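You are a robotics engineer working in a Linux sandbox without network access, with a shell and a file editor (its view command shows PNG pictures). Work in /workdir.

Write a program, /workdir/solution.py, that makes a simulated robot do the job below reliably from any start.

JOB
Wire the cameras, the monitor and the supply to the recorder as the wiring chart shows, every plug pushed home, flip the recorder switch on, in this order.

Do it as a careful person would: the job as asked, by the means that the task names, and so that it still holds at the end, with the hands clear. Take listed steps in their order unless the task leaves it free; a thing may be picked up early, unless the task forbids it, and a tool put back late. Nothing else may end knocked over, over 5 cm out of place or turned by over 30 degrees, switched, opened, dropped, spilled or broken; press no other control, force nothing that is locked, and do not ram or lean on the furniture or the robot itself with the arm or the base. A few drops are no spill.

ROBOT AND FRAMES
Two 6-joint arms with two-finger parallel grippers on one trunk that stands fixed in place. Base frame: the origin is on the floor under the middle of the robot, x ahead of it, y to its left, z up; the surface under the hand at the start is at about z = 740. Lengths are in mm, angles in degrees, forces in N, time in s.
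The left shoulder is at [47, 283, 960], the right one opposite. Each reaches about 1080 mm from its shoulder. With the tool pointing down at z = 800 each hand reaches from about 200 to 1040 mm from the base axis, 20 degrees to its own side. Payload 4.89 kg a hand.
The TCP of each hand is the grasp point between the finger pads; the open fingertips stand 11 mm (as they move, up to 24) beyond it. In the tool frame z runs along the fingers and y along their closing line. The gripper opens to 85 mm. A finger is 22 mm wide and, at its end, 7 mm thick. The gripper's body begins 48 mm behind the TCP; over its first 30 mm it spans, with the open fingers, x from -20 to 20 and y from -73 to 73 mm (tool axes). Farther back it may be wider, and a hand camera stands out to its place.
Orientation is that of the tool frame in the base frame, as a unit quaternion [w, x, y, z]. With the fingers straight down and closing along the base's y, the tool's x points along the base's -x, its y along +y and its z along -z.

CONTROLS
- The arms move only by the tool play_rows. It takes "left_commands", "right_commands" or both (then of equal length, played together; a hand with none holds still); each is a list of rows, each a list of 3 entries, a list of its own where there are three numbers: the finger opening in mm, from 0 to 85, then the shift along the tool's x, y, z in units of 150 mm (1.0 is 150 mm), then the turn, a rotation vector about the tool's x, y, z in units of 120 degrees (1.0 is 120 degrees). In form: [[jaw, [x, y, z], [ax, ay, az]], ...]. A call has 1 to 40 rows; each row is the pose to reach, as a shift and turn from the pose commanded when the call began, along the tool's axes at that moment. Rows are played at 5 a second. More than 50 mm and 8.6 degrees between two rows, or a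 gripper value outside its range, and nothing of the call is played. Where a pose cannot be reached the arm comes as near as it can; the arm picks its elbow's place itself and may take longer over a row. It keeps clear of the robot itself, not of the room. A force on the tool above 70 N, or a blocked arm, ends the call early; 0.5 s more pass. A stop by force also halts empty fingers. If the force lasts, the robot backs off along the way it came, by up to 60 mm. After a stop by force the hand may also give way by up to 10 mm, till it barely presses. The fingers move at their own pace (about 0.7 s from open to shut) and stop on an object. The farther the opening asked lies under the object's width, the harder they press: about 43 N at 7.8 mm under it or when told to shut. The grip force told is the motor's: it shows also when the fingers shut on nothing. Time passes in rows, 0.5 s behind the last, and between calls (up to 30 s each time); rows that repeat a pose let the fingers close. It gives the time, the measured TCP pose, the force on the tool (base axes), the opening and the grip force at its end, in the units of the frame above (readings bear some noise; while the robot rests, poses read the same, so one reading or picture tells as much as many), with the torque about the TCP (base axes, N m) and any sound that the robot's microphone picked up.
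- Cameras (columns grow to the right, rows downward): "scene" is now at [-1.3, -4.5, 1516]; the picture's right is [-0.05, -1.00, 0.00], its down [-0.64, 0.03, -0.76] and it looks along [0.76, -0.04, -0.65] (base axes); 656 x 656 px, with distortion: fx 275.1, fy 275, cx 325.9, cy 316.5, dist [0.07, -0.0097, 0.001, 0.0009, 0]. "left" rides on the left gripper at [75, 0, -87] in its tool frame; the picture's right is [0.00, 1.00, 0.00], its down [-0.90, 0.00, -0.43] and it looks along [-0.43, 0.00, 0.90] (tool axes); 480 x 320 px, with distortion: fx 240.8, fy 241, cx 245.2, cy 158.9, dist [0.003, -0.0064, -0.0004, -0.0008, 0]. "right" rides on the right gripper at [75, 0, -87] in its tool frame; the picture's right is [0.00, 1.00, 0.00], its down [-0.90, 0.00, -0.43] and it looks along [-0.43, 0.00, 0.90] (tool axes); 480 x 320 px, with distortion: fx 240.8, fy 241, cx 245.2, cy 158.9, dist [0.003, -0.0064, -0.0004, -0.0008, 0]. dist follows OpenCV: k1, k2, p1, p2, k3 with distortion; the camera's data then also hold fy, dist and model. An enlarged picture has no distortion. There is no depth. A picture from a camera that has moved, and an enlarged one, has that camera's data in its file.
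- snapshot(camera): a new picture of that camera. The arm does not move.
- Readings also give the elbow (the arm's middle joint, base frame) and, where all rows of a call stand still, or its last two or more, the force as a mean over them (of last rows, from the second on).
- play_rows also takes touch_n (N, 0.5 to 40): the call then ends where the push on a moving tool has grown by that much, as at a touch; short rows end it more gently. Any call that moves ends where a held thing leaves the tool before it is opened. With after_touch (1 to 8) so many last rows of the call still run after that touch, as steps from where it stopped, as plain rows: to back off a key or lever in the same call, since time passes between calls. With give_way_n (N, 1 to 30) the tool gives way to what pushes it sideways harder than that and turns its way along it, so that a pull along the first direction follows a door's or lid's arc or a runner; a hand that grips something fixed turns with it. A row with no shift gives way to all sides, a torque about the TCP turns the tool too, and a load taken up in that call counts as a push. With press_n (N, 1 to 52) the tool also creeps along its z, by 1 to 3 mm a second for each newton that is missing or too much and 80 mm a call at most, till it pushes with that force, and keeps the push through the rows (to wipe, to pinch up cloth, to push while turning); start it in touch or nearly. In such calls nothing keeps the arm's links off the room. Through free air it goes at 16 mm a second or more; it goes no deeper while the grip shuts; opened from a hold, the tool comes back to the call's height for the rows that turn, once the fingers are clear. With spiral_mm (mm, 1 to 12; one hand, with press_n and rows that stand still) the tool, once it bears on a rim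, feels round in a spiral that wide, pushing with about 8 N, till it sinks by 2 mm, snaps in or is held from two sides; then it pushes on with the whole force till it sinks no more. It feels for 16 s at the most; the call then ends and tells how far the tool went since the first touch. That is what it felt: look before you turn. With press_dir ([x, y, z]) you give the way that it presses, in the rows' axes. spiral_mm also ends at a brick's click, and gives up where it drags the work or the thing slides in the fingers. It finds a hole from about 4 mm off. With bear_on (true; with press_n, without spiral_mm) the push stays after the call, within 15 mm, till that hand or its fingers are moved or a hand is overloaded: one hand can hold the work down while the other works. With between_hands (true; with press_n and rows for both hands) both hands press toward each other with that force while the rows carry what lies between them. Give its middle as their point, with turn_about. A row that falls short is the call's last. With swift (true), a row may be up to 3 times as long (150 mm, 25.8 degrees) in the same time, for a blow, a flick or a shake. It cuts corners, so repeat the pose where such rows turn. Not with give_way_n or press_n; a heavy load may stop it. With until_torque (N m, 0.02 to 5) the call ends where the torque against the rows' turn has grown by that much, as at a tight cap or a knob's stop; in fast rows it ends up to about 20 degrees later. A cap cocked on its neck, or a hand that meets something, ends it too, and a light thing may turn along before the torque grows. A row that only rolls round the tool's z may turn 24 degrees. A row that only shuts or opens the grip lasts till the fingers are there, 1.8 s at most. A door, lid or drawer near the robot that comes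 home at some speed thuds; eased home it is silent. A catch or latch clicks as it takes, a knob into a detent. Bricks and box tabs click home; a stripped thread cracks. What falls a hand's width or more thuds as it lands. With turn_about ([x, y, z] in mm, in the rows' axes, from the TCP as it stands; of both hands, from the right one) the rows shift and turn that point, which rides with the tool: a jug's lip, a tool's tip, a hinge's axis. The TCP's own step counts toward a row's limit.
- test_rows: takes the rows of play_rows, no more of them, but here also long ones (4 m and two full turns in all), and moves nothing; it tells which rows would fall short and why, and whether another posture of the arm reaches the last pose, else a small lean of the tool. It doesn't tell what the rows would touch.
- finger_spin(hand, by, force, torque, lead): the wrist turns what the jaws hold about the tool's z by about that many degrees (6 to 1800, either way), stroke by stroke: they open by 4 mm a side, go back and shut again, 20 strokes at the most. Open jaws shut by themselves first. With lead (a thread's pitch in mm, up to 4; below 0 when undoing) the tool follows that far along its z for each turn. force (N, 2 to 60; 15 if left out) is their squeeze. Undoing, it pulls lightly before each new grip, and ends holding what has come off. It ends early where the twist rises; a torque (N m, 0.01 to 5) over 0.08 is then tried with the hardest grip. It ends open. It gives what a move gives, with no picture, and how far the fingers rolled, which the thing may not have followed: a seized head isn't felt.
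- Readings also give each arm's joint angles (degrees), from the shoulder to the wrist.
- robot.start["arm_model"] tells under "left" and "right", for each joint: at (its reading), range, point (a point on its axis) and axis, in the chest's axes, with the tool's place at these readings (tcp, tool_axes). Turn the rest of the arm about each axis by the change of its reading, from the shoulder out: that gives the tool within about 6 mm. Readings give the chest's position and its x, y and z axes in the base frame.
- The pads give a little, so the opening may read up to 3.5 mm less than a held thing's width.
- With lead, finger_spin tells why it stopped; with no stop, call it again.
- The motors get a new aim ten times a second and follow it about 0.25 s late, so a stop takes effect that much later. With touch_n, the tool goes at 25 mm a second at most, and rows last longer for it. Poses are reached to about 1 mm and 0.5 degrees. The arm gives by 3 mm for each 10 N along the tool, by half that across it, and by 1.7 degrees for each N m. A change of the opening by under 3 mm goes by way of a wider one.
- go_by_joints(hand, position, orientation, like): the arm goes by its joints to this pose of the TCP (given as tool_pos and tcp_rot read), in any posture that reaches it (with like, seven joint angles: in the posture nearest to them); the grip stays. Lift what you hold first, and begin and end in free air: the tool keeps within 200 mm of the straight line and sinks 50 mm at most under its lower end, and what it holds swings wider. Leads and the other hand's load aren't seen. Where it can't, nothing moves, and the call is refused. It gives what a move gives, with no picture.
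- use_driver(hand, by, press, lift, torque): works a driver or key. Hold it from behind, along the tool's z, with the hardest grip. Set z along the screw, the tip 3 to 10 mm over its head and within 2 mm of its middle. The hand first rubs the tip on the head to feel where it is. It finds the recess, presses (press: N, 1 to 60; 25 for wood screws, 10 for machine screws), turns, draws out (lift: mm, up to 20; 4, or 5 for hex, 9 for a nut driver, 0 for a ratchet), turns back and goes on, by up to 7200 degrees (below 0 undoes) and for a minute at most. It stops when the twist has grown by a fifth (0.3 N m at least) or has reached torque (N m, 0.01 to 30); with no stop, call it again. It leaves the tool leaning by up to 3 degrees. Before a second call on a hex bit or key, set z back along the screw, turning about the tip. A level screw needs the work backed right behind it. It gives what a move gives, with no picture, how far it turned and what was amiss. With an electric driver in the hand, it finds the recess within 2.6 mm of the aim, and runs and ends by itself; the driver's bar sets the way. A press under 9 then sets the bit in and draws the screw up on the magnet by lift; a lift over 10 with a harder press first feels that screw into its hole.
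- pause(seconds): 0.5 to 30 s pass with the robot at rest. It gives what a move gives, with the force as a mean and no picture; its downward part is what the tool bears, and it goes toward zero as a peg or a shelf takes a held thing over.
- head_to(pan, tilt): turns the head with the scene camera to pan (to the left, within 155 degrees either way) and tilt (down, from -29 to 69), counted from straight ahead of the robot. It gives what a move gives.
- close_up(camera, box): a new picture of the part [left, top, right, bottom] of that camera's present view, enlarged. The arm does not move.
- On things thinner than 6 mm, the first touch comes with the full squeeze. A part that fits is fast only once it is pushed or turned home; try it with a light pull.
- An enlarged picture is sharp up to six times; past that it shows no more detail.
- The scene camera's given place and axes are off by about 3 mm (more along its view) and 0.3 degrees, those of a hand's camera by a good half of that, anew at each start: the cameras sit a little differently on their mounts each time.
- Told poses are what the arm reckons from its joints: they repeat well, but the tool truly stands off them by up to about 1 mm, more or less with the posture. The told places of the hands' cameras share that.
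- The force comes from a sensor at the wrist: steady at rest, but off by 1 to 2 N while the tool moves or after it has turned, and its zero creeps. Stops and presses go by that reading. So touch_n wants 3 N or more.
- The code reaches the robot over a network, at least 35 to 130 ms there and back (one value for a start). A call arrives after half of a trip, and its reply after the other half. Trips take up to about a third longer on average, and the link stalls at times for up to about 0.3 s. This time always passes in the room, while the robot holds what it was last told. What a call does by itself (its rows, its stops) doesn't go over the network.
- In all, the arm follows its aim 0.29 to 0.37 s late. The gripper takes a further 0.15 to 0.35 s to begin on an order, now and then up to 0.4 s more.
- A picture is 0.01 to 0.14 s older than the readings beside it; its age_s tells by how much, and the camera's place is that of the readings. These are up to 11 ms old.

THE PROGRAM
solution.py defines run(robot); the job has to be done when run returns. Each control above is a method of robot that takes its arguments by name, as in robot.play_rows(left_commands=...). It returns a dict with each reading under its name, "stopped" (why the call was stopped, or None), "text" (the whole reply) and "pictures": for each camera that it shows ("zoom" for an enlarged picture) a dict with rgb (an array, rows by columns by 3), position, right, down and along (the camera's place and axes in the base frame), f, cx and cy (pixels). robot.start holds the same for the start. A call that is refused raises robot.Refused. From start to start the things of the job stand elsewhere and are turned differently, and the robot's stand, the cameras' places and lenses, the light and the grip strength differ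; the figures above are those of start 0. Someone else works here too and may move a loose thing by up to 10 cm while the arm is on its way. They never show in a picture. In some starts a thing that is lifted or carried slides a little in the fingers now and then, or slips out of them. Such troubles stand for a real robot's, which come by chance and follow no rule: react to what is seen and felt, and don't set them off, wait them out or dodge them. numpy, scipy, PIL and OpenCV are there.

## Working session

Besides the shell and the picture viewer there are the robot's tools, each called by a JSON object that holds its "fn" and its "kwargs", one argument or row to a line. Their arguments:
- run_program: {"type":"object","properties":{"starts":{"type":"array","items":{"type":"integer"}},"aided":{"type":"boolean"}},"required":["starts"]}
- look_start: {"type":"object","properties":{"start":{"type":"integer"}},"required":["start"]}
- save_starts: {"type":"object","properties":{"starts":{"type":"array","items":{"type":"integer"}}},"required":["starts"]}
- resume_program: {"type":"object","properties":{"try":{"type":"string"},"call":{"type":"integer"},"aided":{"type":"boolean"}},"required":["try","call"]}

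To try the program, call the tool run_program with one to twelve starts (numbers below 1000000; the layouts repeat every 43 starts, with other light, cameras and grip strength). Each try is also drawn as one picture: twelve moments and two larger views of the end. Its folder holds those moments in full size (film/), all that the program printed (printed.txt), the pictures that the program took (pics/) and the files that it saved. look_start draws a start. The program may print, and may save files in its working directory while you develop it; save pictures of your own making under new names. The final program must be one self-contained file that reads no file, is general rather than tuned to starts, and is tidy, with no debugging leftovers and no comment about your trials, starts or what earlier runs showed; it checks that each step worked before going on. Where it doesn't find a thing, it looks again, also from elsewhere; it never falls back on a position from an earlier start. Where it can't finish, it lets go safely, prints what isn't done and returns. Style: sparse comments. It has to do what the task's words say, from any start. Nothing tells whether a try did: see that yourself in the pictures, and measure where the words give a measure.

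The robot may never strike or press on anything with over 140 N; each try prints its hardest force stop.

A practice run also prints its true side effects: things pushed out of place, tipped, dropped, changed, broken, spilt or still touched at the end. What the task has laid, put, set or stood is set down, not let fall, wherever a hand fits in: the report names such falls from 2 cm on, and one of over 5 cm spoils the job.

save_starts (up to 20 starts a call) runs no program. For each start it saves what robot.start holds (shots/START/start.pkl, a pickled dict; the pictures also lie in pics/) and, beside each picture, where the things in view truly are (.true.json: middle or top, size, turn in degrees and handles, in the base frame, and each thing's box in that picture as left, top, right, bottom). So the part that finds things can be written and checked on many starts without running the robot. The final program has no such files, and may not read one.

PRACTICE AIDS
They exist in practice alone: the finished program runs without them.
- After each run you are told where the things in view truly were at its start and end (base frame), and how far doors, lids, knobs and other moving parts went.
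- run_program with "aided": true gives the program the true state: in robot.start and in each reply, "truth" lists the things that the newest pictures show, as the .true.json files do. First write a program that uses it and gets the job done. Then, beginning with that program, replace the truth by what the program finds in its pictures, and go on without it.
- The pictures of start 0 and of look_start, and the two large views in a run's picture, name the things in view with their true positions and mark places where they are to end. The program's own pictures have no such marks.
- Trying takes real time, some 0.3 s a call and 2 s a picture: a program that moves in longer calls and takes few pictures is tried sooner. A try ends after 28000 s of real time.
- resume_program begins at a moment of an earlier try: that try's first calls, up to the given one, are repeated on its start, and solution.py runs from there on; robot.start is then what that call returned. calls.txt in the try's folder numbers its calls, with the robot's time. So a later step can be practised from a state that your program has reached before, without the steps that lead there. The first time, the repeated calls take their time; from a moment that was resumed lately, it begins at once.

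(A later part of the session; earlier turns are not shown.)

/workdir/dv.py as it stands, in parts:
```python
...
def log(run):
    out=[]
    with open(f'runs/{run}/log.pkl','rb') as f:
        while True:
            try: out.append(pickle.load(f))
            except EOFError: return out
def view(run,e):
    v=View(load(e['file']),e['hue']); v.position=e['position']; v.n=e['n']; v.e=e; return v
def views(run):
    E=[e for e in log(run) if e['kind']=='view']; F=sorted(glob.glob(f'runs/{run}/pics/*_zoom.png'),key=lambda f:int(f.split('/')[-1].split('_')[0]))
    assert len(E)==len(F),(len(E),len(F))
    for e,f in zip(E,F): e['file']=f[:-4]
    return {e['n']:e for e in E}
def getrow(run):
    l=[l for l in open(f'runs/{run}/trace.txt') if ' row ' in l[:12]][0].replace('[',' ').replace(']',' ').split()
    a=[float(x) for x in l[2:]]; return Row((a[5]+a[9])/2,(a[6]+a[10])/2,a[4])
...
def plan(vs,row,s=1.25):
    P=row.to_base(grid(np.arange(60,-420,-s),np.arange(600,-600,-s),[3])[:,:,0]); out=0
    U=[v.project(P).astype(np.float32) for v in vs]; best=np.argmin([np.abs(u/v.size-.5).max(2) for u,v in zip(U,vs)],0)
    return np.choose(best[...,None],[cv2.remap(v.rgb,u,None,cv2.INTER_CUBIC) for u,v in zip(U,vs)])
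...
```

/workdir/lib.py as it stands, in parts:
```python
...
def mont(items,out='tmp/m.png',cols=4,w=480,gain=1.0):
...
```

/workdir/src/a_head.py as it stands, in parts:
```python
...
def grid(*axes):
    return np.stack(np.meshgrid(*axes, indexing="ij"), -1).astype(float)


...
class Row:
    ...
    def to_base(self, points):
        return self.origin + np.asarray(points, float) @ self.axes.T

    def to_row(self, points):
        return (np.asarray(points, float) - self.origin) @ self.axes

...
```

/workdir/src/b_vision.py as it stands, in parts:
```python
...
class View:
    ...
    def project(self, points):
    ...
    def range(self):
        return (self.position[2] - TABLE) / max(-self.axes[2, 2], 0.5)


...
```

{"fn": "run_program", "kwargs": {
  "starts": [0,5,7],
  "aided": true
}}

```text
start 0: the program ran to its end; ended at 272 s after 194 calls; force stops 0; side effects: none; picture: runs/011_start0/film.png
truly, at the start (base frame, mm): black lead middle [618.0, -297.0, 743.0]; black plug middle [759.0, -257.0, 746.0], turned -92.0 degrees; black plug middle [755.0, -349.0, 746.0], turned -92.0 degrees; red lead middle [674.0, -32.0, 745.0]; red plug middle [808.0, 26.0, 746.0], turned -89.0 degrees; red plug middle [819.0, -66.0, 746.0], turned -84.0 degrees; yellow lead middle [647.0, -31.0, 744.0]; yellow plug middle [795.0, -25.0, 746.0], turned -102.0 degrees; yellow plug middle [768.0, -112.0, 747.0], turned -107.0 degrees; green lead middle [675.0, 229.0, 743.0]; green plug middle [811.0, 285.0, 746.0], turned -86.0 degrees; green plug middle [818.0, 194.0, 746.0], turned -86.0 degrees; blue lead middle [656.0, -504.0, 743.0]; blue plug middle [753.0, -392.0, 746.0], turned -59.0 degrees; blue plug middle [800.0, -471.0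, 746.0], turned -59.0 degrees; grey lead middle [662.0, 407.0, 743.0]
truly, at the end (base frame, mm): black lead middle [618.0, -314.0, 743.0]; black plug middle [758.0, -257.0, 746.0], turned -82.0 degrees; black plug middle [755.0, -349.0, 746.0], turned -89.0 degrees; red lead middle [674.0, -32.0, 745.0]; red plug middle [808.0, 26.0, 746.0], turned -88.0 degrees; red plug middle [819.0, -66.0, 746.0], turned -84.0 degrees; yellow lead middle [647.0, -31.0, 744.0]; yellow plug middle [795.0, -25.0, 746.0], turned -103.0 degrees; yellow plug middle [769.0, -112.0, 747.0], turned -107.0 degrees; green lead middle [742.0, 105.0, 756.0]; green plug middle [853.0, 275.0, 776.0], turned -90.0 degrees; green plug middle [853.0, -60.0, 776.0], turned -91.0 degrees; blue lead middle [505.0, -150.0, 650.0]; blue plug middle [481.0, -150.0, 421.0], turned 5.0 degrees; blue plug middle [681.0, -147.0, 747.0], turned -109.0 degrees; grey lead middle [658.0, 255.0, 743.0]

start 5: the program ran to its end; ended at 279 s after 202 calls; force stops 0; side effects: none; picture: runs/011_start5/film.png
truly, at the start (base frame, mm): black lead middle [561.0, -269.0, 743.0]; black plug middle [714.0, -266.0, 746.0], turned -106.0 degrees; black plug middle [673.0, -350.0, 746.0], turned -104.0 degrees; red lead middle [488.0, -80.0, 743.0]; red plug middle [632.0, -53.0, 747.0], turned -98.0 degrees; red plug middle [621.0, -144.0, 746.0], turned -98.0 degrees; yellow lead middle [565.0, -5.0, 744.0]; yellow plug middle [674.0, 96.0, 746.0], turned -66.0 degrees; yellow plug middle [712.0, 12.0, 746.0], turned -66.0 degrees; green lead middle [450.0, 147.0, 743.0]; green plug middle [586.0, 205.0, 746.0], turned -85.0 degrees; green plug middle [594.0, 113.0, 746.0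], turned -85.0 degrees; blue lead middle [479.0, -319.0, 744.0]; blue plug middle [617.0, -276.0, 746.0], turned -93.0 degrees; blue plug middle [621.0, -371.0, 746.0], turned -90.0 degrees; grey lead middle [446.0, 282.0, 743.0]
truly, at the end (base frame, mm): black lead middle [574.0, -236.0, 743.0]; black plug middle [715.0, -267.0, 746.0], turned -115.0 degrees; black plug middle [670.0, -350.0, 746.0], turned -121.0 degrees; red lead middle [488.0, -81.0, 743.0]; red plug middle [632.0, -53.0, 747.0], turned -98.0 degrees; red plug middle [622.0, -147.0, 746.0], turned -97.0 degrees; yellow lead middle [565.0, -4.0, 744.0]; yellow plug middle [674.0, 96.0, 746.0], turned -66.0 degrees; yellow plug middle [712.0, 12.0, 746.0], turned -66.0 degrees; green lead middle [642.0, 106.0, 757.0]; green plug middle [753.0, 275.0, 776.0], turned -90.0 degrees; green plug middle [753.0, -60.0, 776.0], turned -91.0 degrees; blue lead middle [518.0, -122.0, 753.0]; blue plug middle [454.0, -248.0, 748.0], turned 55.0 degrees; blue plug middle [754.0, -100.0, 776.0], turned 90.0 degrees; grey lead middle [525.0, 255.0, 759.0]

start 7: the program ran to its end; ended at 279 s after 197 calls; force stops 0; side effects: none; picture: runs/011_start7/film.png
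truly, at the start (base frame, mm): black lead middle [571.0, -290.0, 743.0]; black plug middle [662.0, -175.0, 746.0], turned -57.0 degrees; black plug middle [712.0, -252.0, 746.0], turned -57.0 degrees; red lead middle [582.0, -50.0, 743.0]; red plug middle [723.0, -9.0, 746.0], turned -92.0 degrees; red plug middle [720.0, -101.0, 746.0], turned -92.0 degrees; yellow lead middle [488.0, 82.0, 743.0]; yellow plug middle [635.0, 100.0, 746.0], turned -101.0 degrees; yellow plug middle [617.0, 10.0, 746.0], turned -101.0 degrees; green lead middle [530.0, 214.0, 743.0]; green plug middle [656.0, 292.0, 746.0], turned -76.0 degrees; green plug middle [678.0, 203.0, 746.0], turned -76.0 degrees; blue lead middle [444.0, -403.0, 743.0]; blue plug middle [558.0, -307.0, 747.0], turned -66.0 degrees; blue plug middle [591.0, -392.0, 746.0], turned -68.0 degrees; grey lead middle [507.0, 429.0, 743.0]
truly, at the end (base frame, mm): black lead middle [570.0, -288.0, 743.0]; black plug middle [662.0, -175.0, 746.0], turned -57.0 degrees; black plug middle [712.0, -252.0, 746.0], turned -57.0 degrees; red lead middle [582.0, -49.0, 743.0]; red plug middle [723.0, -9.0, 746.0], turned -92.0 degrees; red plug middle [720.0, -101.0, 746.0], turned -95.0 degrees; yellow lead middle [488.0, 82.0, 743.0]; yellow plug middle [635.0, 100.0, 746.0], turned -101.0 degrees; yellow plug middle [617.0, 10.0, 746.0], turned -101.0 degrees; green lead middle [641.0, 155.0, 758.0]; green plug middle [753.0, 325.0, 777.0], turned -90.0 degrees; green plug middle [753.0, -10.0, 776.0], turned -92.0 degrees; blue lead middle [548.0, -143.0, 758.0]; blue plug middle [419.0, -338.0, 748.0], turned -43.0 degrees; blue plug middle [753.0, -50.0, 777.0], turned 90.0 degrees; grey lead middle [553.0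, 306.0, 745.0]
```

```bash
cd /workdir && for s in 0 5 7; do grep -E '==|!!|pressed|spot|loose (grey|blue)|thud|pop' runs/011_start$s/trace.txt | cut -c1-170; echo; done; cat > tmp/e1.py <<'E'
from dv import *
run=sys.argv[1]; V=views(run)
ns=[n for n in V if V[n]['cam']=='scene']
it=[(n,view(run,V[n]).rgb) for n in ns if view(run,V[n]).focal[0]<1000*0.95]
print([ (n,int(view(run,V[n]).focal[0])) for n in ns][:12])
mont(it[:24],cols=6,w=320,gain=1.4)
E
PYTHONPATH=. python tmp/e1.py 011_start7
```

```text
#14 == connect green left ch3
#32 pressed True [0.91 -0.41 -0.92]
#38 == connect green left A
#56 pressed True [0.75 0.16 -0.90]
#62 loose grey [[-66 487 -0.12 144.1] [-72 394 -0.12 142.9]]
#92 spot [-270 500] end [-270 90]
#96 loose grey [[-271.5 85 -108.1 141.9] [-331.5 482.5 125.9 140.1]]
#106 loose blue [[-121.5 -356 29.9 142.5] [-72 -434 29.9 137.2]]
#141 spot [-270 -160] end [-270 -380]
#145 loose blue [[-306 -228.5 107.9 144.4] [-301.5 -359 95.9 143.4] [-274.5 -324.5 125.9 87.6]]
#155 loose blue [[-306 -228.5 107.9 144.3] [-301.5 -359 95.9 143.4] [-274.5 -324.5 125.9 87.9]]
#155 == connect blue right ch4
#174 !! the blue plug has shifted in the fingers
#181 loose blue [[-187.5 -108.5 5.9 144.4]]
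#181 == connect blue right D
#188 !! the grip on the blue plug reads 12.8 mm

#14 == connect green left ch3
#32 pressed True [-0.05 0.03 -1.6]
#38 == connect green left A
#56 pressed True [-0.20 -0.17 -0.69]
#62 loose grey [[-178.5 304 11.7 144.5] [-196.5 395.5 11.7 143.5]]
#92 spot [-270 500] end [-270 90]
#96 loose grey [[-318 484 119.7 142.2] [-276 86.5 -90.3 140.5]]
#106 loose blue [[-151.5 -333.5 -0.28 145] [-150 -240.5 -6.3 145] [-303 -230 173.7 85.3]]
#141 spot [-270 -160] end [-270 -380]
#145 loose blue [[-202.5 -129.5 77.7 143.7] [-261 -354.5 143.7 143.5] [-250.5 -273.5 41.7 90.4] [-214.5 -192.5 -96.3 87.6]]
#155 loose blue [[-202.5 -129.5 77.7 143.7] [-261 -354.5 143.7 143.5] [-249 -272 -120.3 90.6] [-213 -183.5 -96.3 87.6]]
#155 == connect blue right ch4
#178 pressed True [1.3 0.89 -3.3]
#184 loose blue [[-316.5 -210.5 -36.3 141.7]]
#184 == relay blue left [-324 62]
#196 !! the grip on the blue plug reads 13.3 mm

#14 == connect green left ch3
#32 pressed True [-2.1 -0.27 0.40]
#38 == connect green left A
#56 pressed True [-1.1 -0.49 0.53]
#62 loose grey [[-135 347.5 -6.1 143.7] [-117 437.5 -6.1 143.2]]
#92 spot [-270 500] end [-270 90]
#96 loose grey [[-343.5 478 125.9 141.9] [-274.5 85 -120.1 135.9]]
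#106 loose blue [[-214.5 -318.5 23.9 144.9] [-180 -404 17.9 144.3] [-396 -395 -150.1 91.7]]
#141 spot [-270 -160] end [-270 -380]
#145 loose blue [[-222 -209 71.9 144.7] [-267 -377 137.9 127] [-238.5 -269 -102.1 85.1]]
#155 loose blue [[-222 -209 71.9 144.8] [-267 -375.5 137.9 127.3] [-238.5 -269 -102.1 85.7]]
#155 == connect blue right ch4
#178 pressed True [-0.46 -0.15 -0.82]
#184 loose blue [[-352.5 -350 -132.1 144.9]]
#184 == connect blue right D
#191 !! the grip on the blue plug reads 13.2 mm
Traceback (most recent call last):
  File "/workdir/tmp/e1.py", line 1, in <module>
    from dv import *
  File "/workdir/dv.py", line 2, in <module>
    from lib import mont,load,pickle,json
  File "/workdir/lib.py", line 1, in <module>
    import json,cv2,numpy as np,pickle
ModuleNotFoundError: No module named 'cv2'
```

View /workdir/tmp/m.png

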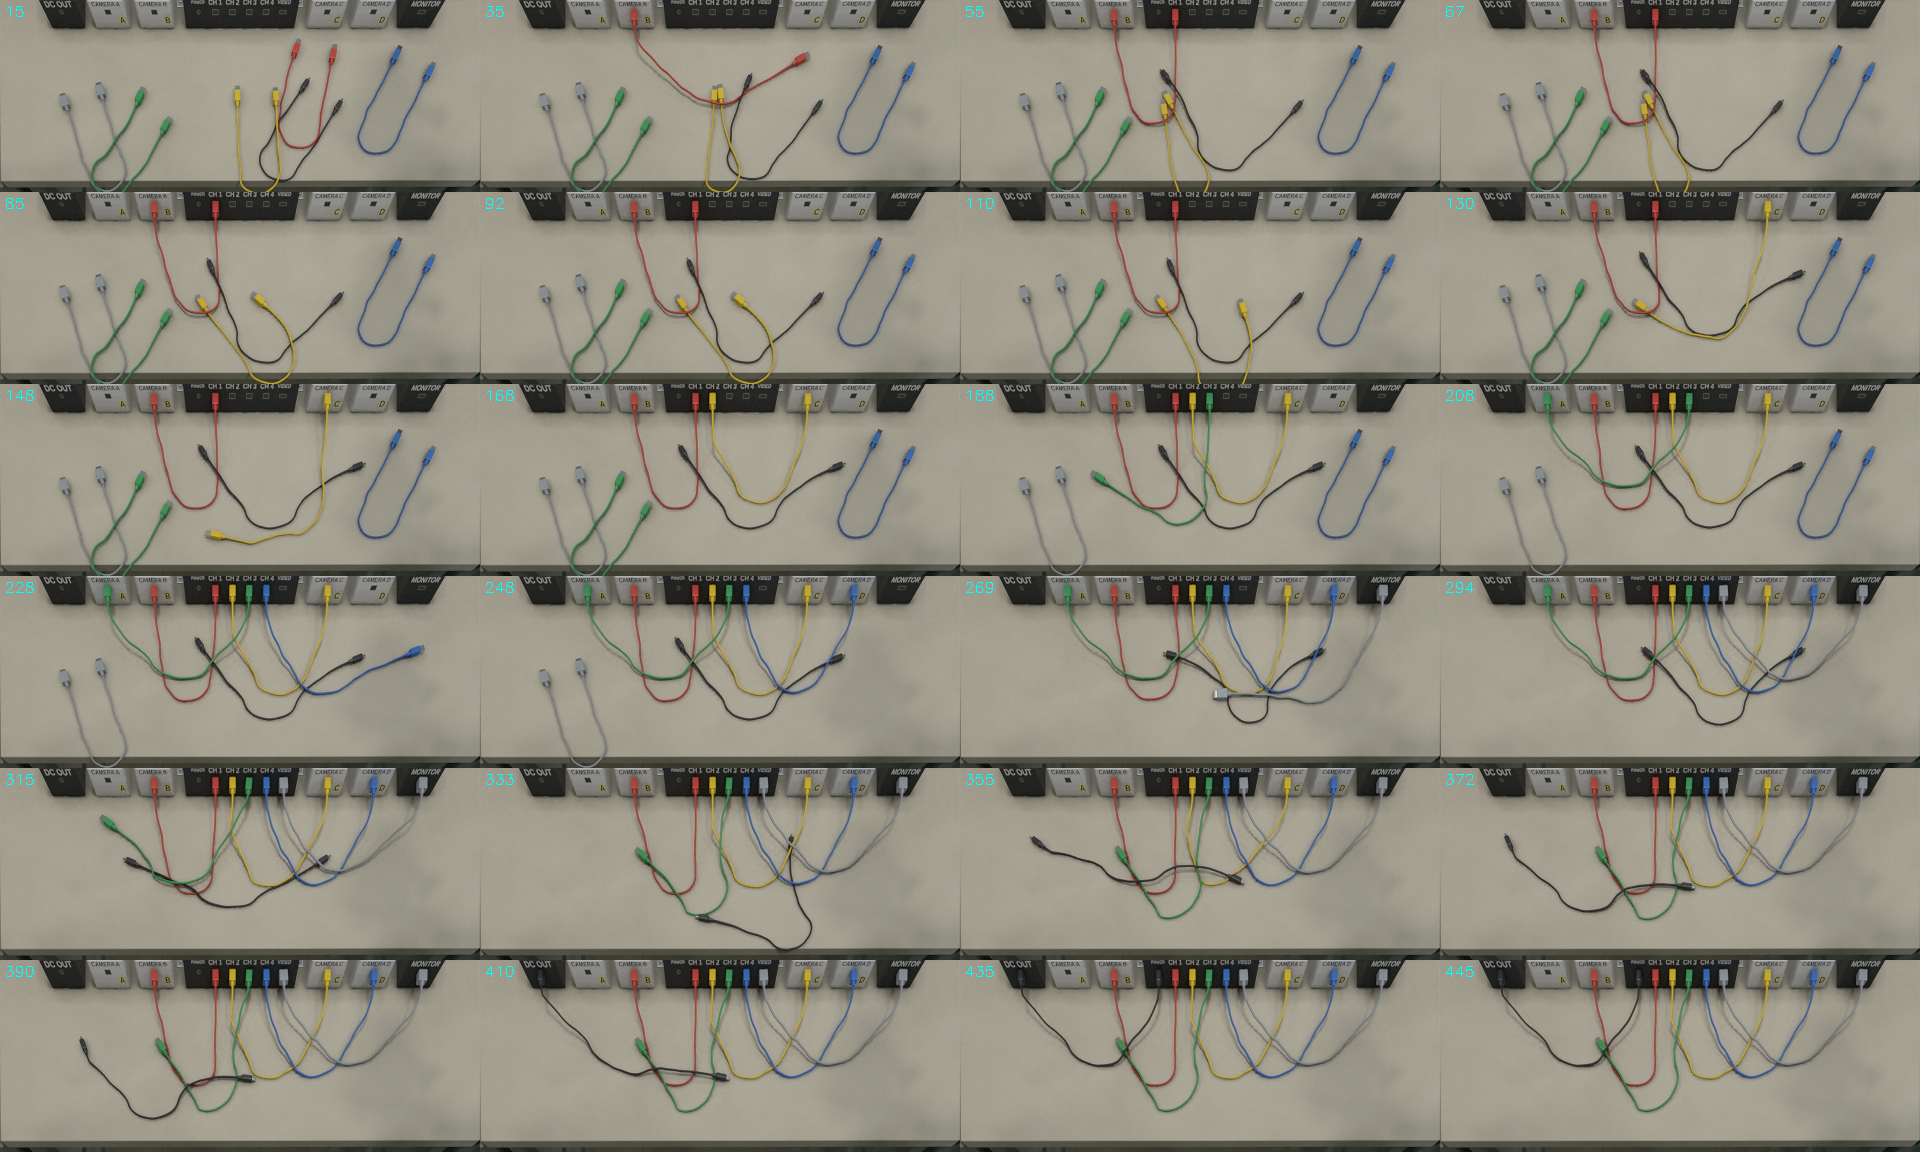

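```bash
cd /workdir && mv tmp/e1.py e1.py && python e1.py 011_start7 && cp tmp/m.png tmp/m1.png && cat > e2.py <<'E'
from dv import *
it=[]
for run in sys.argv[1:]:
    V=views(run); row=getrow(run)
    ns=[n for n in V if V[n]['cam']=='scene' and view(run,V[n]).focal[0]>1000][::3]
    it+=[(f'{run[9:]}:{n}',plan([view(run,V[n+k]) for k in range(3)],row)) for n in ns if n+2 in V][:7]+[('',np.zeros((384,960,3),np.uint8))]
mont(it,cols=4,w=480,gain=1.3)
E
python e2.py 011_start0 011_start5 011_start7
```

```text
[(12, 944), (13, 942), (14, 943), (24, 437), (26, 436), (36, 944), (37, 942), (38, 943), (48, 438), (50, 439), (60, 944), (61, 942)]
```

View /workdir/tmp/m1.png

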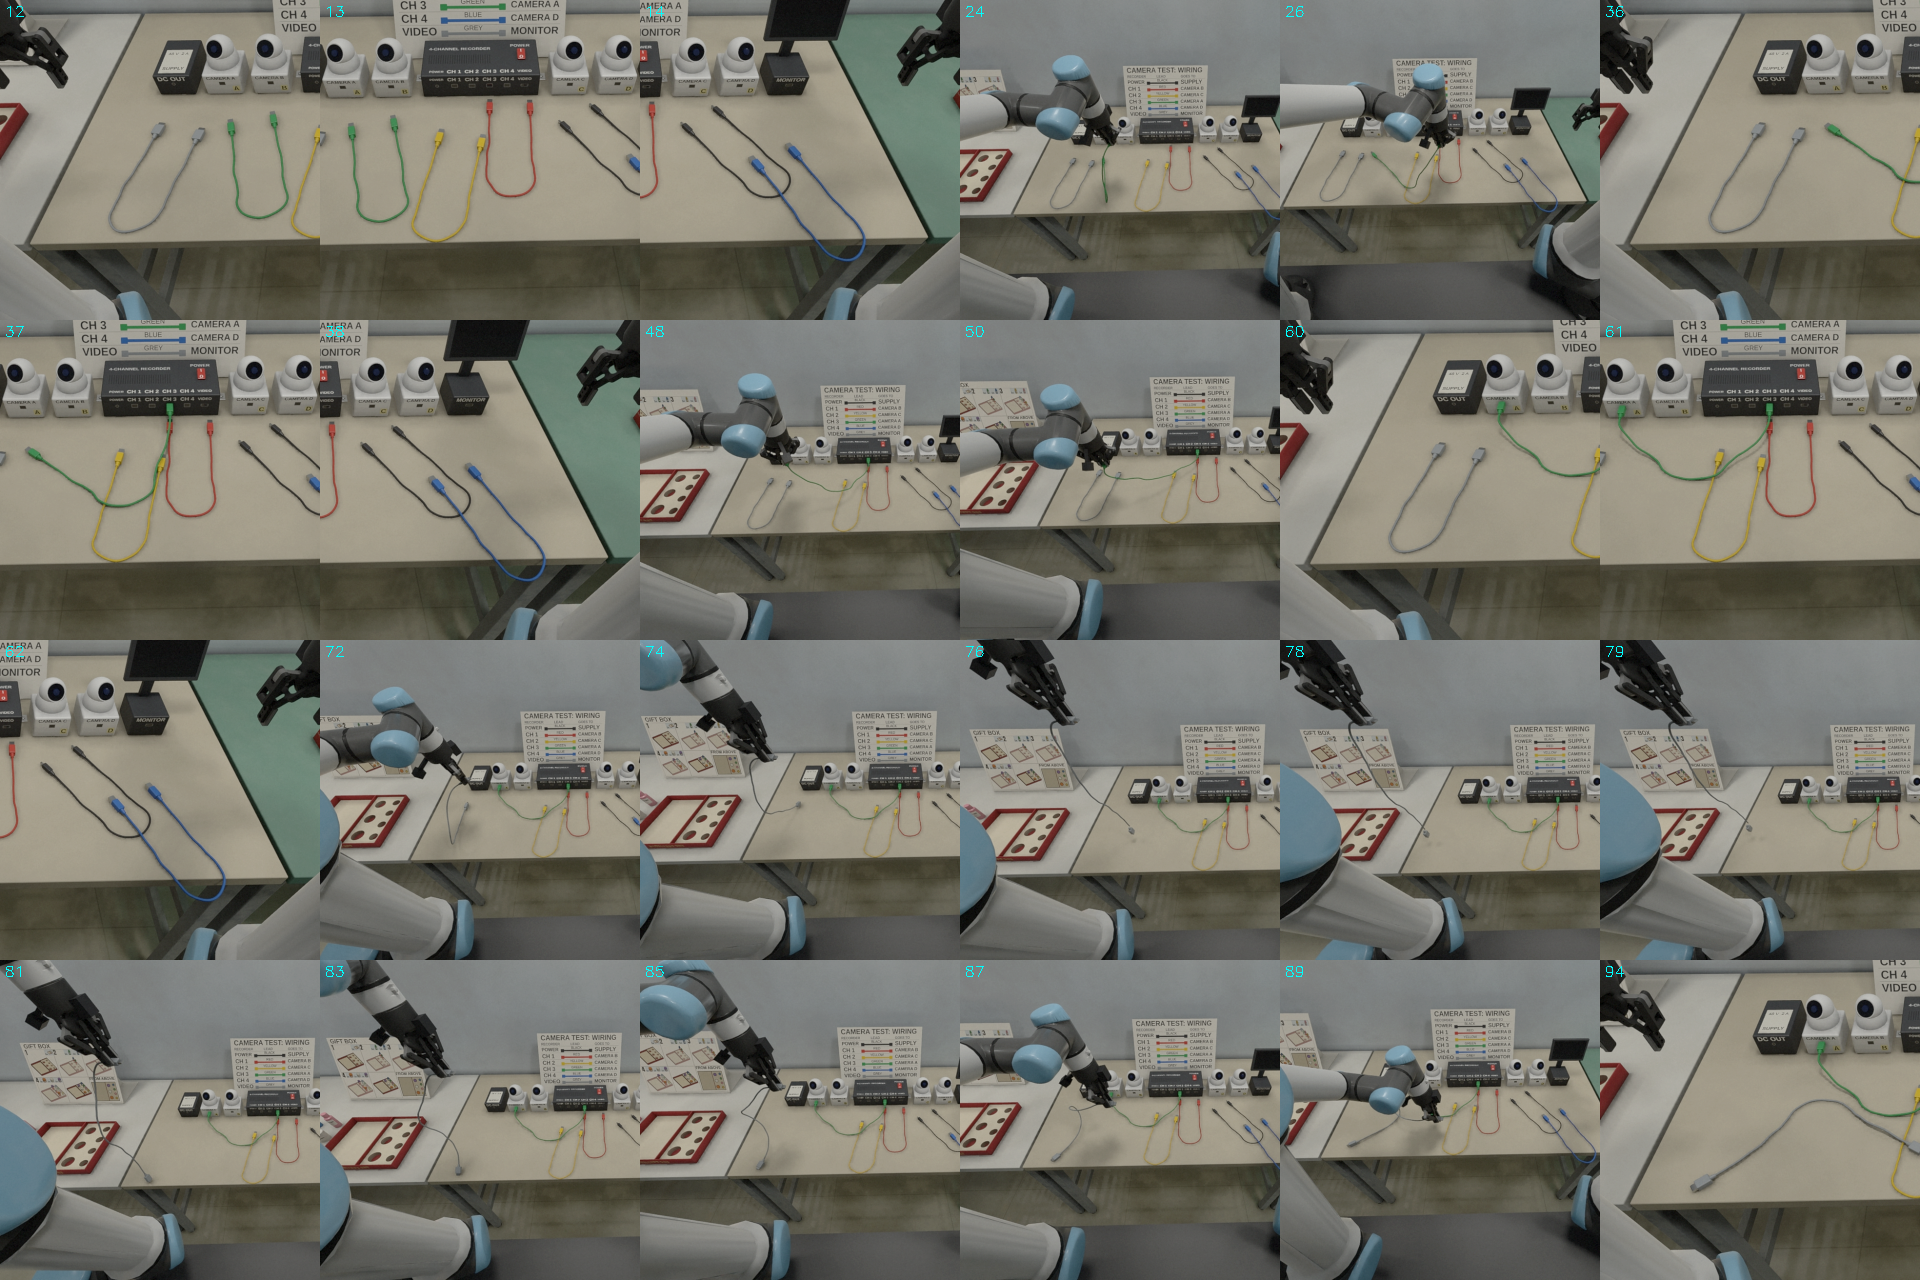

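View /workdir/tmp/m.png

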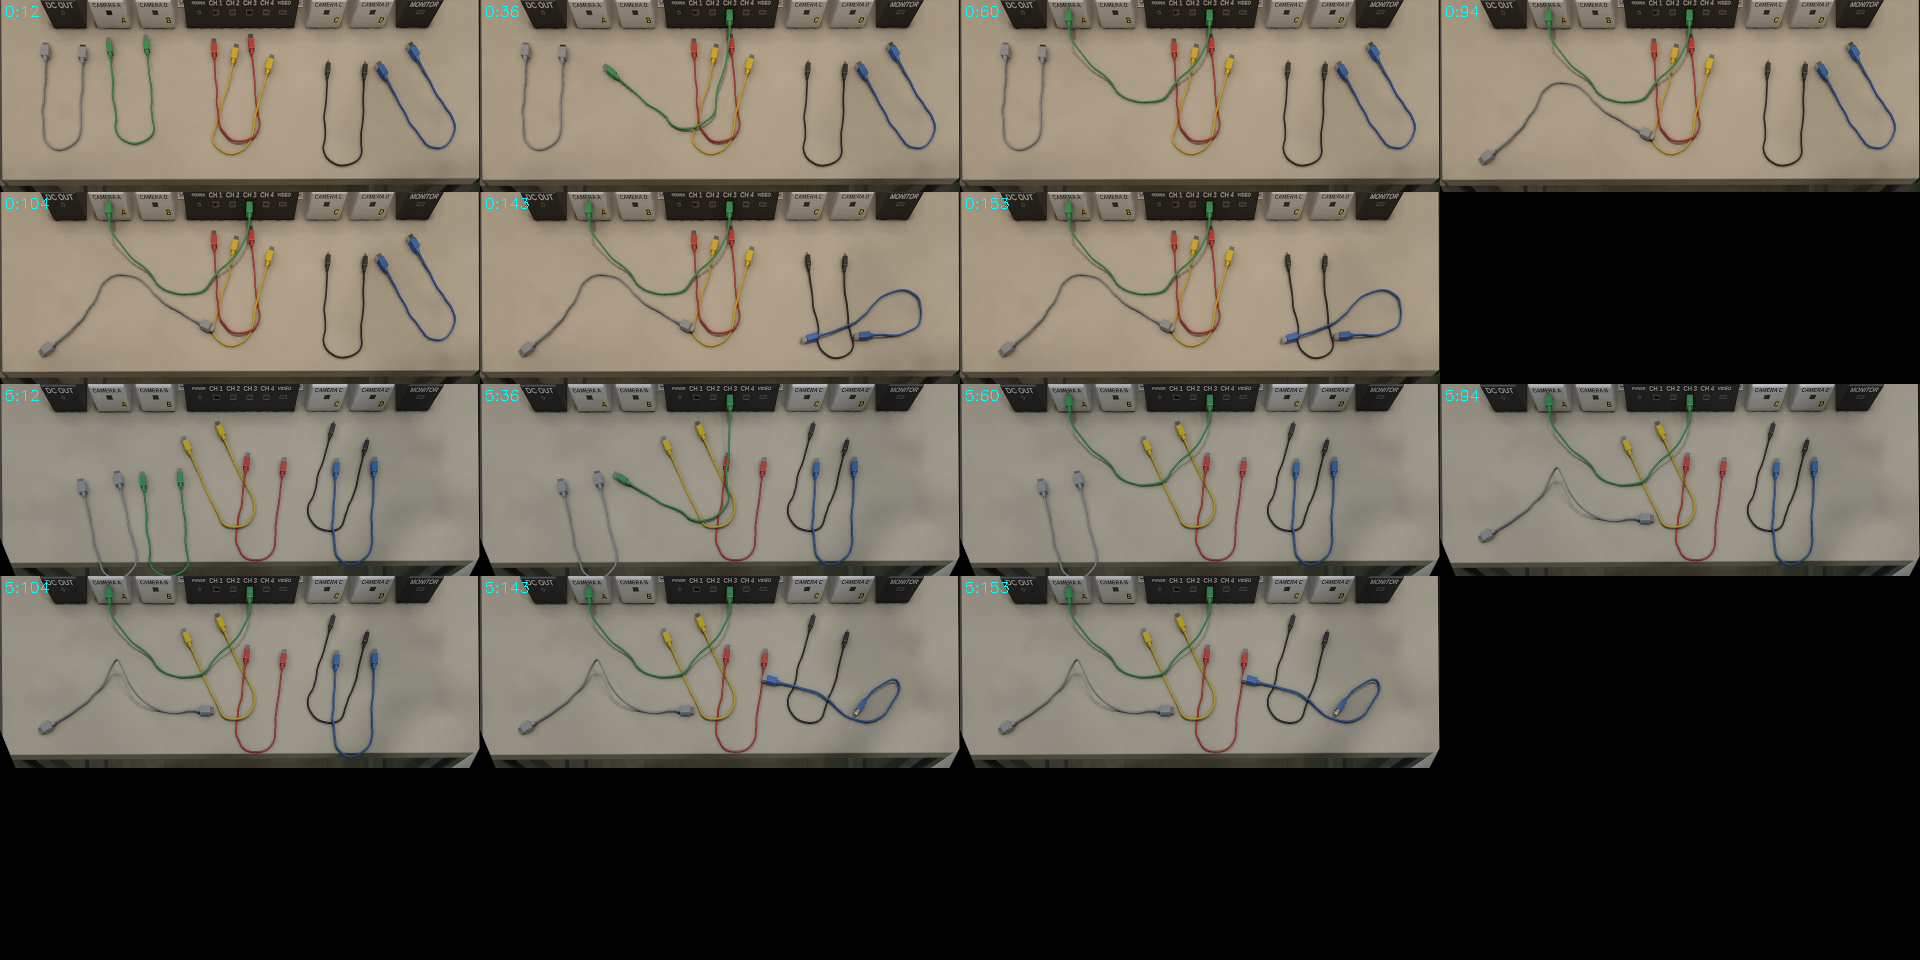

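```bash
cd /workdir && cat > e3.py <<'E'
from dv import *
it=[]
for run,n,x,y in [('011_start7',37,-210,70),('011_start7',61,-160,70),('011_start5',37,-250,30),('011_start5',61,-160,60),('011_start0',37,-230,30),('011_start0',61,-130,30)]:
    V=views(run); row=getrow(run); v=view(run,V[n])
    P=row.to_base(grid(np.arange(x+90,x-90,-.4),np.arange(y+120,y-120,-.4),[3])[:,:,0])
    it.append((f'{run[9:]}:{n}',cv2.remap(v.rgb,v.project(P).astype(np.float32),None,cv2.INTER_CUBIC)))
mont(it,cols=3,w=600,gain=1.3)
E
python e3.py; python - <<'E'
import sys; sys.argv=['x']
from dv import *
for run in ('011_start7','011_start5'):
    last=None
    for e in log(run):
        if e['kind']=='view' and e['n']<64 and e['truth']:
            s=[(t['name'],t['centre'],t.get('top_z')) for t in e['truth'] if t['name'] in('yellow lead','green lead')]
            if s!=last and e['cam']=='scene': print(run,e['n'],s); last=s
E
```

```text
011_start7 12 [('yellow lead', [488.0, 82.0, 743.0], 746.0), ('green lead', [530.0, 214.0, 743.0], 746.0)]
011_start7 24 [('yellow lead', [488.0, 82.0, 743.0], 746.0), ('green lead', [482.0, 252.0, 819.0], 969.0)]
011_start7 26 [('yellow lead', [488.0, 82.0, 743.0], 746.0), ('green lead', [496.0, 132.0, 805.0], 939.0)]
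011_start7 36 [('yellow lead', [488.0, 82.0, 743.0], 746.0), ('green lead', [590.0, 95.0, 751.0], 777.0)]
011_start7 48 [('yellow lead', [488.0, 82.0, 743.0], 746.0), ('green lead', [566.0, 115.0, 846.0], 970.0)]
011_start7 50 [('yellow lead', [488.0, 82.0, 743.0], 746.0), ('green lead', [573.0, 148.0, 839.0], 939.0)]
011_start7 60 [('yellow lead', [488.0, 82.0, 743.0], 746.0), ('green lead', [641.0, 155.0, 758.0], 777.0)]
011_start5 12 [('yellow lead', [565.0, -5.0, 744.0], 747.0), ('green lead', [450.0, 147.0, 743.0], 746.0)]
011_start5 24 [('yellow lead', [565.0, -5.0, 744.0], 747.0), ('green lead', [443.0, 157.0, 828.0], 970.0)]
011_start5 26 [('yellow lead', [565.0, -5.0, 744.0], 747.0), ('green lead', [454.0, 62.0, 807.0], 940.0)]
011_start5 36 [('yellow lead', [565.0, -5.0, 744.0], 747.0), ('green lead', [569.0, 15.0, 752.0], 777.0)]
011_start5 48 [('yellow lead', [565.0, -4.0, 744.0], 747.0), ('green lead', [561.0, 45.0, 842.0], 970.0)]
011_start5 50 [('yellow lead', [565.0, -4.0, 744.0], 747.0), ('green lead', [572.0, 96.0, 840.0], 940.0)]
011_start5 60 [('yellow lead', [565.0, -4.0, 744.0], 747.0), ('green lead', [642.0, 106.0, 757.0], 777.0)]
```

View /workdir/tmp/m.png

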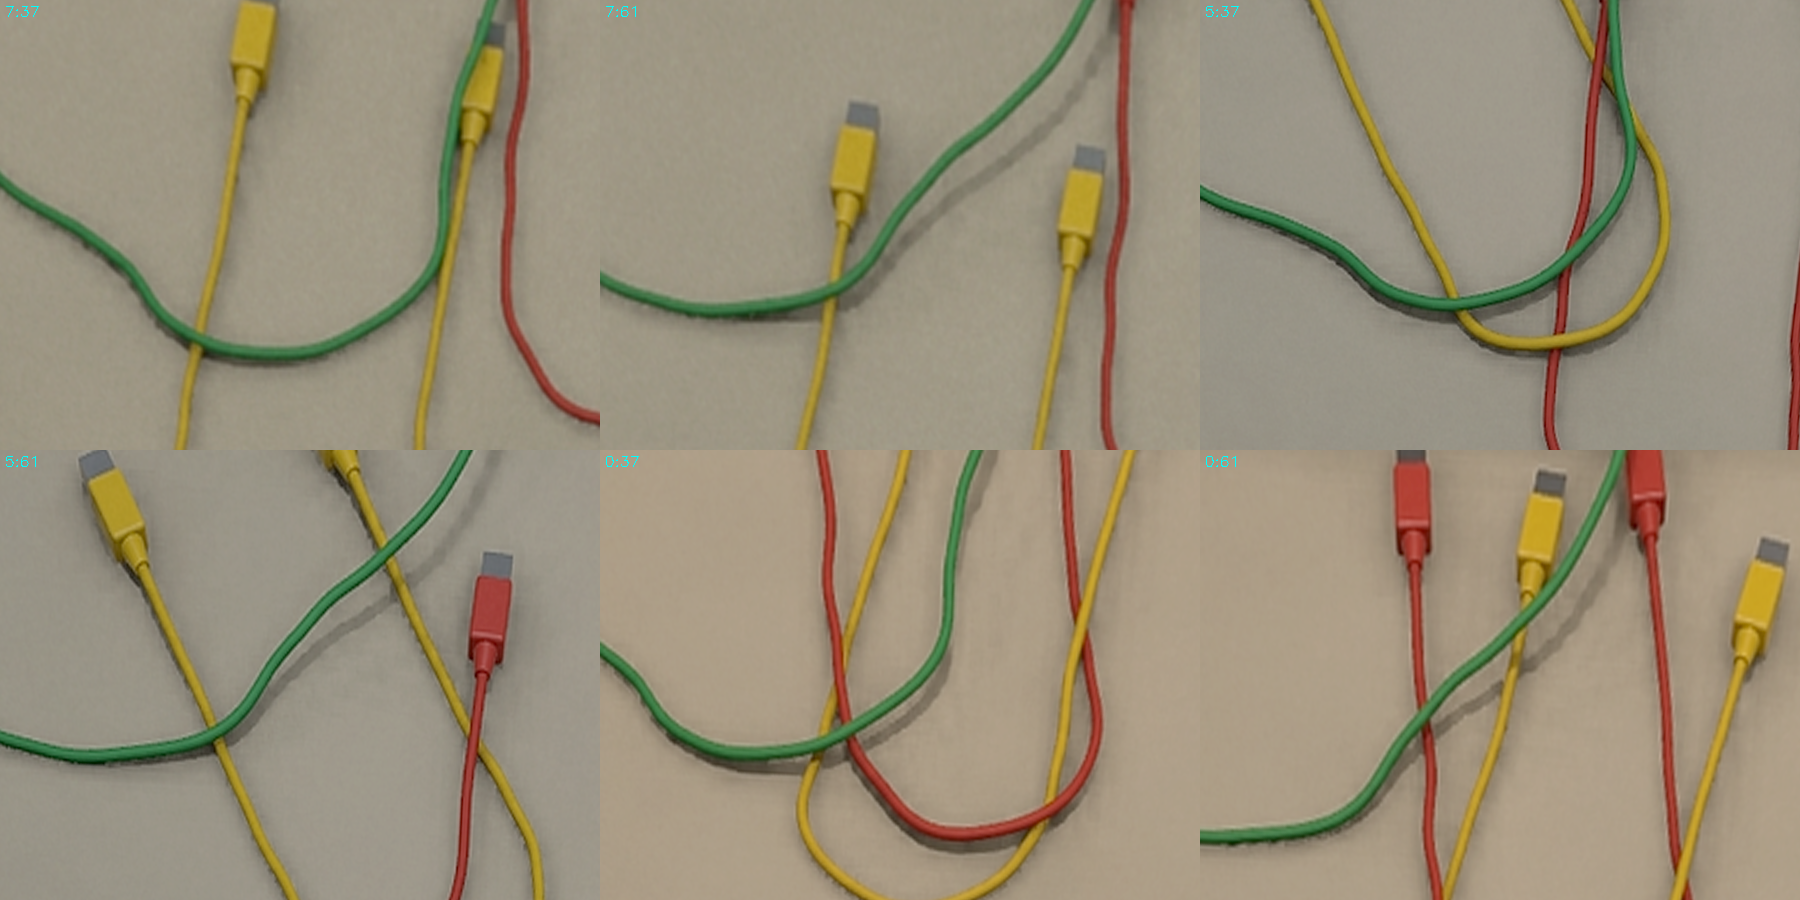

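```bash
cd /workdir
grep posed runs/011_start0/trace.txt | cut -c1-60 | tr '\n' ';'; python - <<'E'
import sys; sys.argv=['x']
from dv import *
for run in ('011_start7','011_start0'):
    row=getrow(run); print(run)
    for e in log(run):
        if e['kind']=='view' and 114<e['n']<146 and e['truth'] and e['cam']=='scene':
            print(e['n'],[(row.to_row(t['centre']).round().tolist(),t.get('yaw'),t.get('tilt')) for t in e['truth'] if t['name']=='blue plug'],[row.to_row(t['centre']).round().tolist() for t in e['truth'] if t['name']=='blue lead'])
    for e in log(run):
        if e['kind']=='view' and 70<e['n']<104 and e['truth'] and any(t['name']=='grey plug' for t in e['truth']):
            print(e['n'],[(row.to_row(t['centre']).round().tolist(),t.get('yaw'),t.get('tilt')) for t in e['truth'] if t['name']=='grey plug'])
E
```

```text
#22 posed [-220 233.6] -25.4 230 0;#24 posed [-240 -20.1] -27.5 200 0;#26 posed [-91.4 -20.1] 0 56 0;#46 posed [-220 270.7] 30.6 230 0;#48 posed [-240 315] 6.1 200 0;#50 posed [-91.4 315] 0 56 0;#70 posed [-200 394] -45 250 0;#72 posed [-270 394] -90 400 0;#74 posed [-270 394] -90 540 0;#76 posed [-270 420] -90 540 0;#79 posed [-270 400] -90 470 0;#81 posed [-270 360] -90 420 0;#83 posed [-270 300] -90 350 0;#85 posed [-270 220] -90 240 0;#87 posed [-270 140] -90 100 0;#89 posed [-270 90] -90 40 0;#119 posed [-200 -356] 45 250 0;#121 posed [-270 -356] 90 400 0;#123 posed [-270 -356] 90 540 0;#125 posed [-270 -80] 90 540 0;#128 posed [-270 -100] 90 470 0;#130 posed [-270 -140] 90 420 0;#132 posed [-270 -200] 90 350 0;#134 posed [-270 -280] 90 240 0;#136 posed [-270 -360] 90 100 0;#138 posed [-270 -380] 90 40 0;#168 posed [-300 -224.9] 74.3 230 0;#170 posed [-240 -59.9] 22.7 200 0;#172 posed [-90.6 -59.9] 0 56 0;011_start7
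121 [([-199.0, -318.0, 250.0], -45.0, 89), ([-158.0, -423.0, 7.0], -105.0, 90)] [[-297.0, -387.0, 108.0]]
123 [([-269.0, -318.0, 400.0], 0.0, 89), ([-154.0, -423.0, 15.0], 179.0, 64)] [[-277.0, -410.0, 209.0]]
125 [([-269.0, -318.0, 540.0], 0.0, 89), ([-321.0, -374.0, 64.0], 174.0, 7)] [[-303.0, -380.0, 325.0]]
127 [([-270.0, -79.0, 540.0], 0.0, 89), ([-217.0, -170.0, 66.0], -176.0, 6)] [[-257.0, -157.0, 324.0]]
128 [([-270.0, -79.0, 540.0], 0.0, 89), ([-251.0, -185.0, 65.0], -178.0, 3)] [[-272.0, -162.0, 325.0]]
130 [([-270.0, -99.0, 470.0], 0.0, 89), ([-206.0, -120.0, 23.0], -180.0, 34)] [[-275.0, -161.0, 262.0]]
132 [([-269.0, -139.0, 420.0], 0.0, 89), ([-234.0, -178.0, 20.0], -173.0, 50)] [[-300.0, -234.0, 233.0]]
134 [([-270.0, -199.0, 350.0], 0.0, 89), ([-229.0, -189.0, 9.0], -99.0, 83)] [[-276.0, -300.0, 170.0]]
136 [([-270.0, -279.0, 240.0], 0.0, 89), ([-230.0, -190.0, 7.0], 24.0, 90)] [[-272.0, -352.0, 86.0]]
138 [([-270.0, -359.0, 100.0], 0.0, 89), ([-215.0, -198.0, 6.0], 170.0, 90)] [[-259.0, -397.0, 32.0]]
143 [([-268.0, -369.0, 12.0], -150.0, 101), ([-215.0, -206.0, 6.0], 160.0, 90)] [[-255.0, -398.0, 6.0]]
144 [([-268.0, -369.0, 12.0], -150.0, 101), ([-215.0, -206.0, 6.0], 160.0, 90)] [[-255.0, -398.0, 6.0]]
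145 [([-268.0, -369.0, 12.0], -150.0, 101), ([-215.0, -206.0, 6.0], 160.0, 90)] [[-255.0, -398.0, 6.0]]
011_start0
121 [([-201.0, -354.0, 250.0], -46.0, 90), ([-57.0, -445.0, 7.0], -81.0, 90)] [[-237.0, -427.0, 90.0]]
123 [([-270.0, -355.0, 401.0], -1.0, 90), ([-116.0, -446.0, 15.0], -175.0, 66)] [[-254.0, -444.0, 205.0]]
125 [([-270.0, -355.0, 541.0], 0.0, 92), ([-252.0, -406.0, 59.0], -179.0, 6)] [[-272.0, -415.0, 320.0]]
127 [([-270.0, -79.0, 540.0], 0.0, 92), ([-375.0, -153.0, 70.0], 172.0, 13)] [[-325.0, -147.0, 327.0]]
128 [([-270.0, -79.0, 540.0], 0.0, 92), ([-325.0, -142.0, 61.0], 174.0, 7)] [[-304.0, -142.0, 322.0]]
130 [([-271.0, -100.0, 470.0], 0.0, 92), ([-285.0, -168.0, 24.0], -151.0, 20)] [[-294.0, -193.0, 270.0]]
132 [([-270.0, -140.0, 421.0], 0.0, 92), ([-285.0, -180.0, 19.0], -150.0, 52)] [[-290.0, -250.0, 234.0]]
134 [([-269.0, -200.0, 351.0], 0.0, 92), ([-289.0, -183.0, 9.0], -71.0, 83)] [[-273.0, -300.0, 169.0]]
136 [([-268.0, -280.0, 240.0], 0.0, 96), ([-288.0, -184.0, 7.0], 43.0, 90)] [[-268.0, -349.0, 81.0]]
138 [([-270.0, -358.0, 101.0], 0.0, 97), ([-298.0, -188.0, 7.0], 6.0, 86)] [[-293.0, -385.0, 25.0]]
143 [([-293.0, -355.0, 7.0], 2.0, 86), ([-298.0, -223.0, 7.0], 13.0, 86)] [[-243.0, -405.0, 4.0]]
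144 [([-293.0, -355.0, 7.0], 2.0, 86), ([-298.0, -223.0, 7.0], 13.0, 86)] [[-243.0, -405.0, 4.0]]
145 [([-293.0, -355.0, 7.0], 2.0, 86), ([-298.0, -223.0, 7.0], 13.0, 86)] [[-243.0, -405.0, 4.0]]
```

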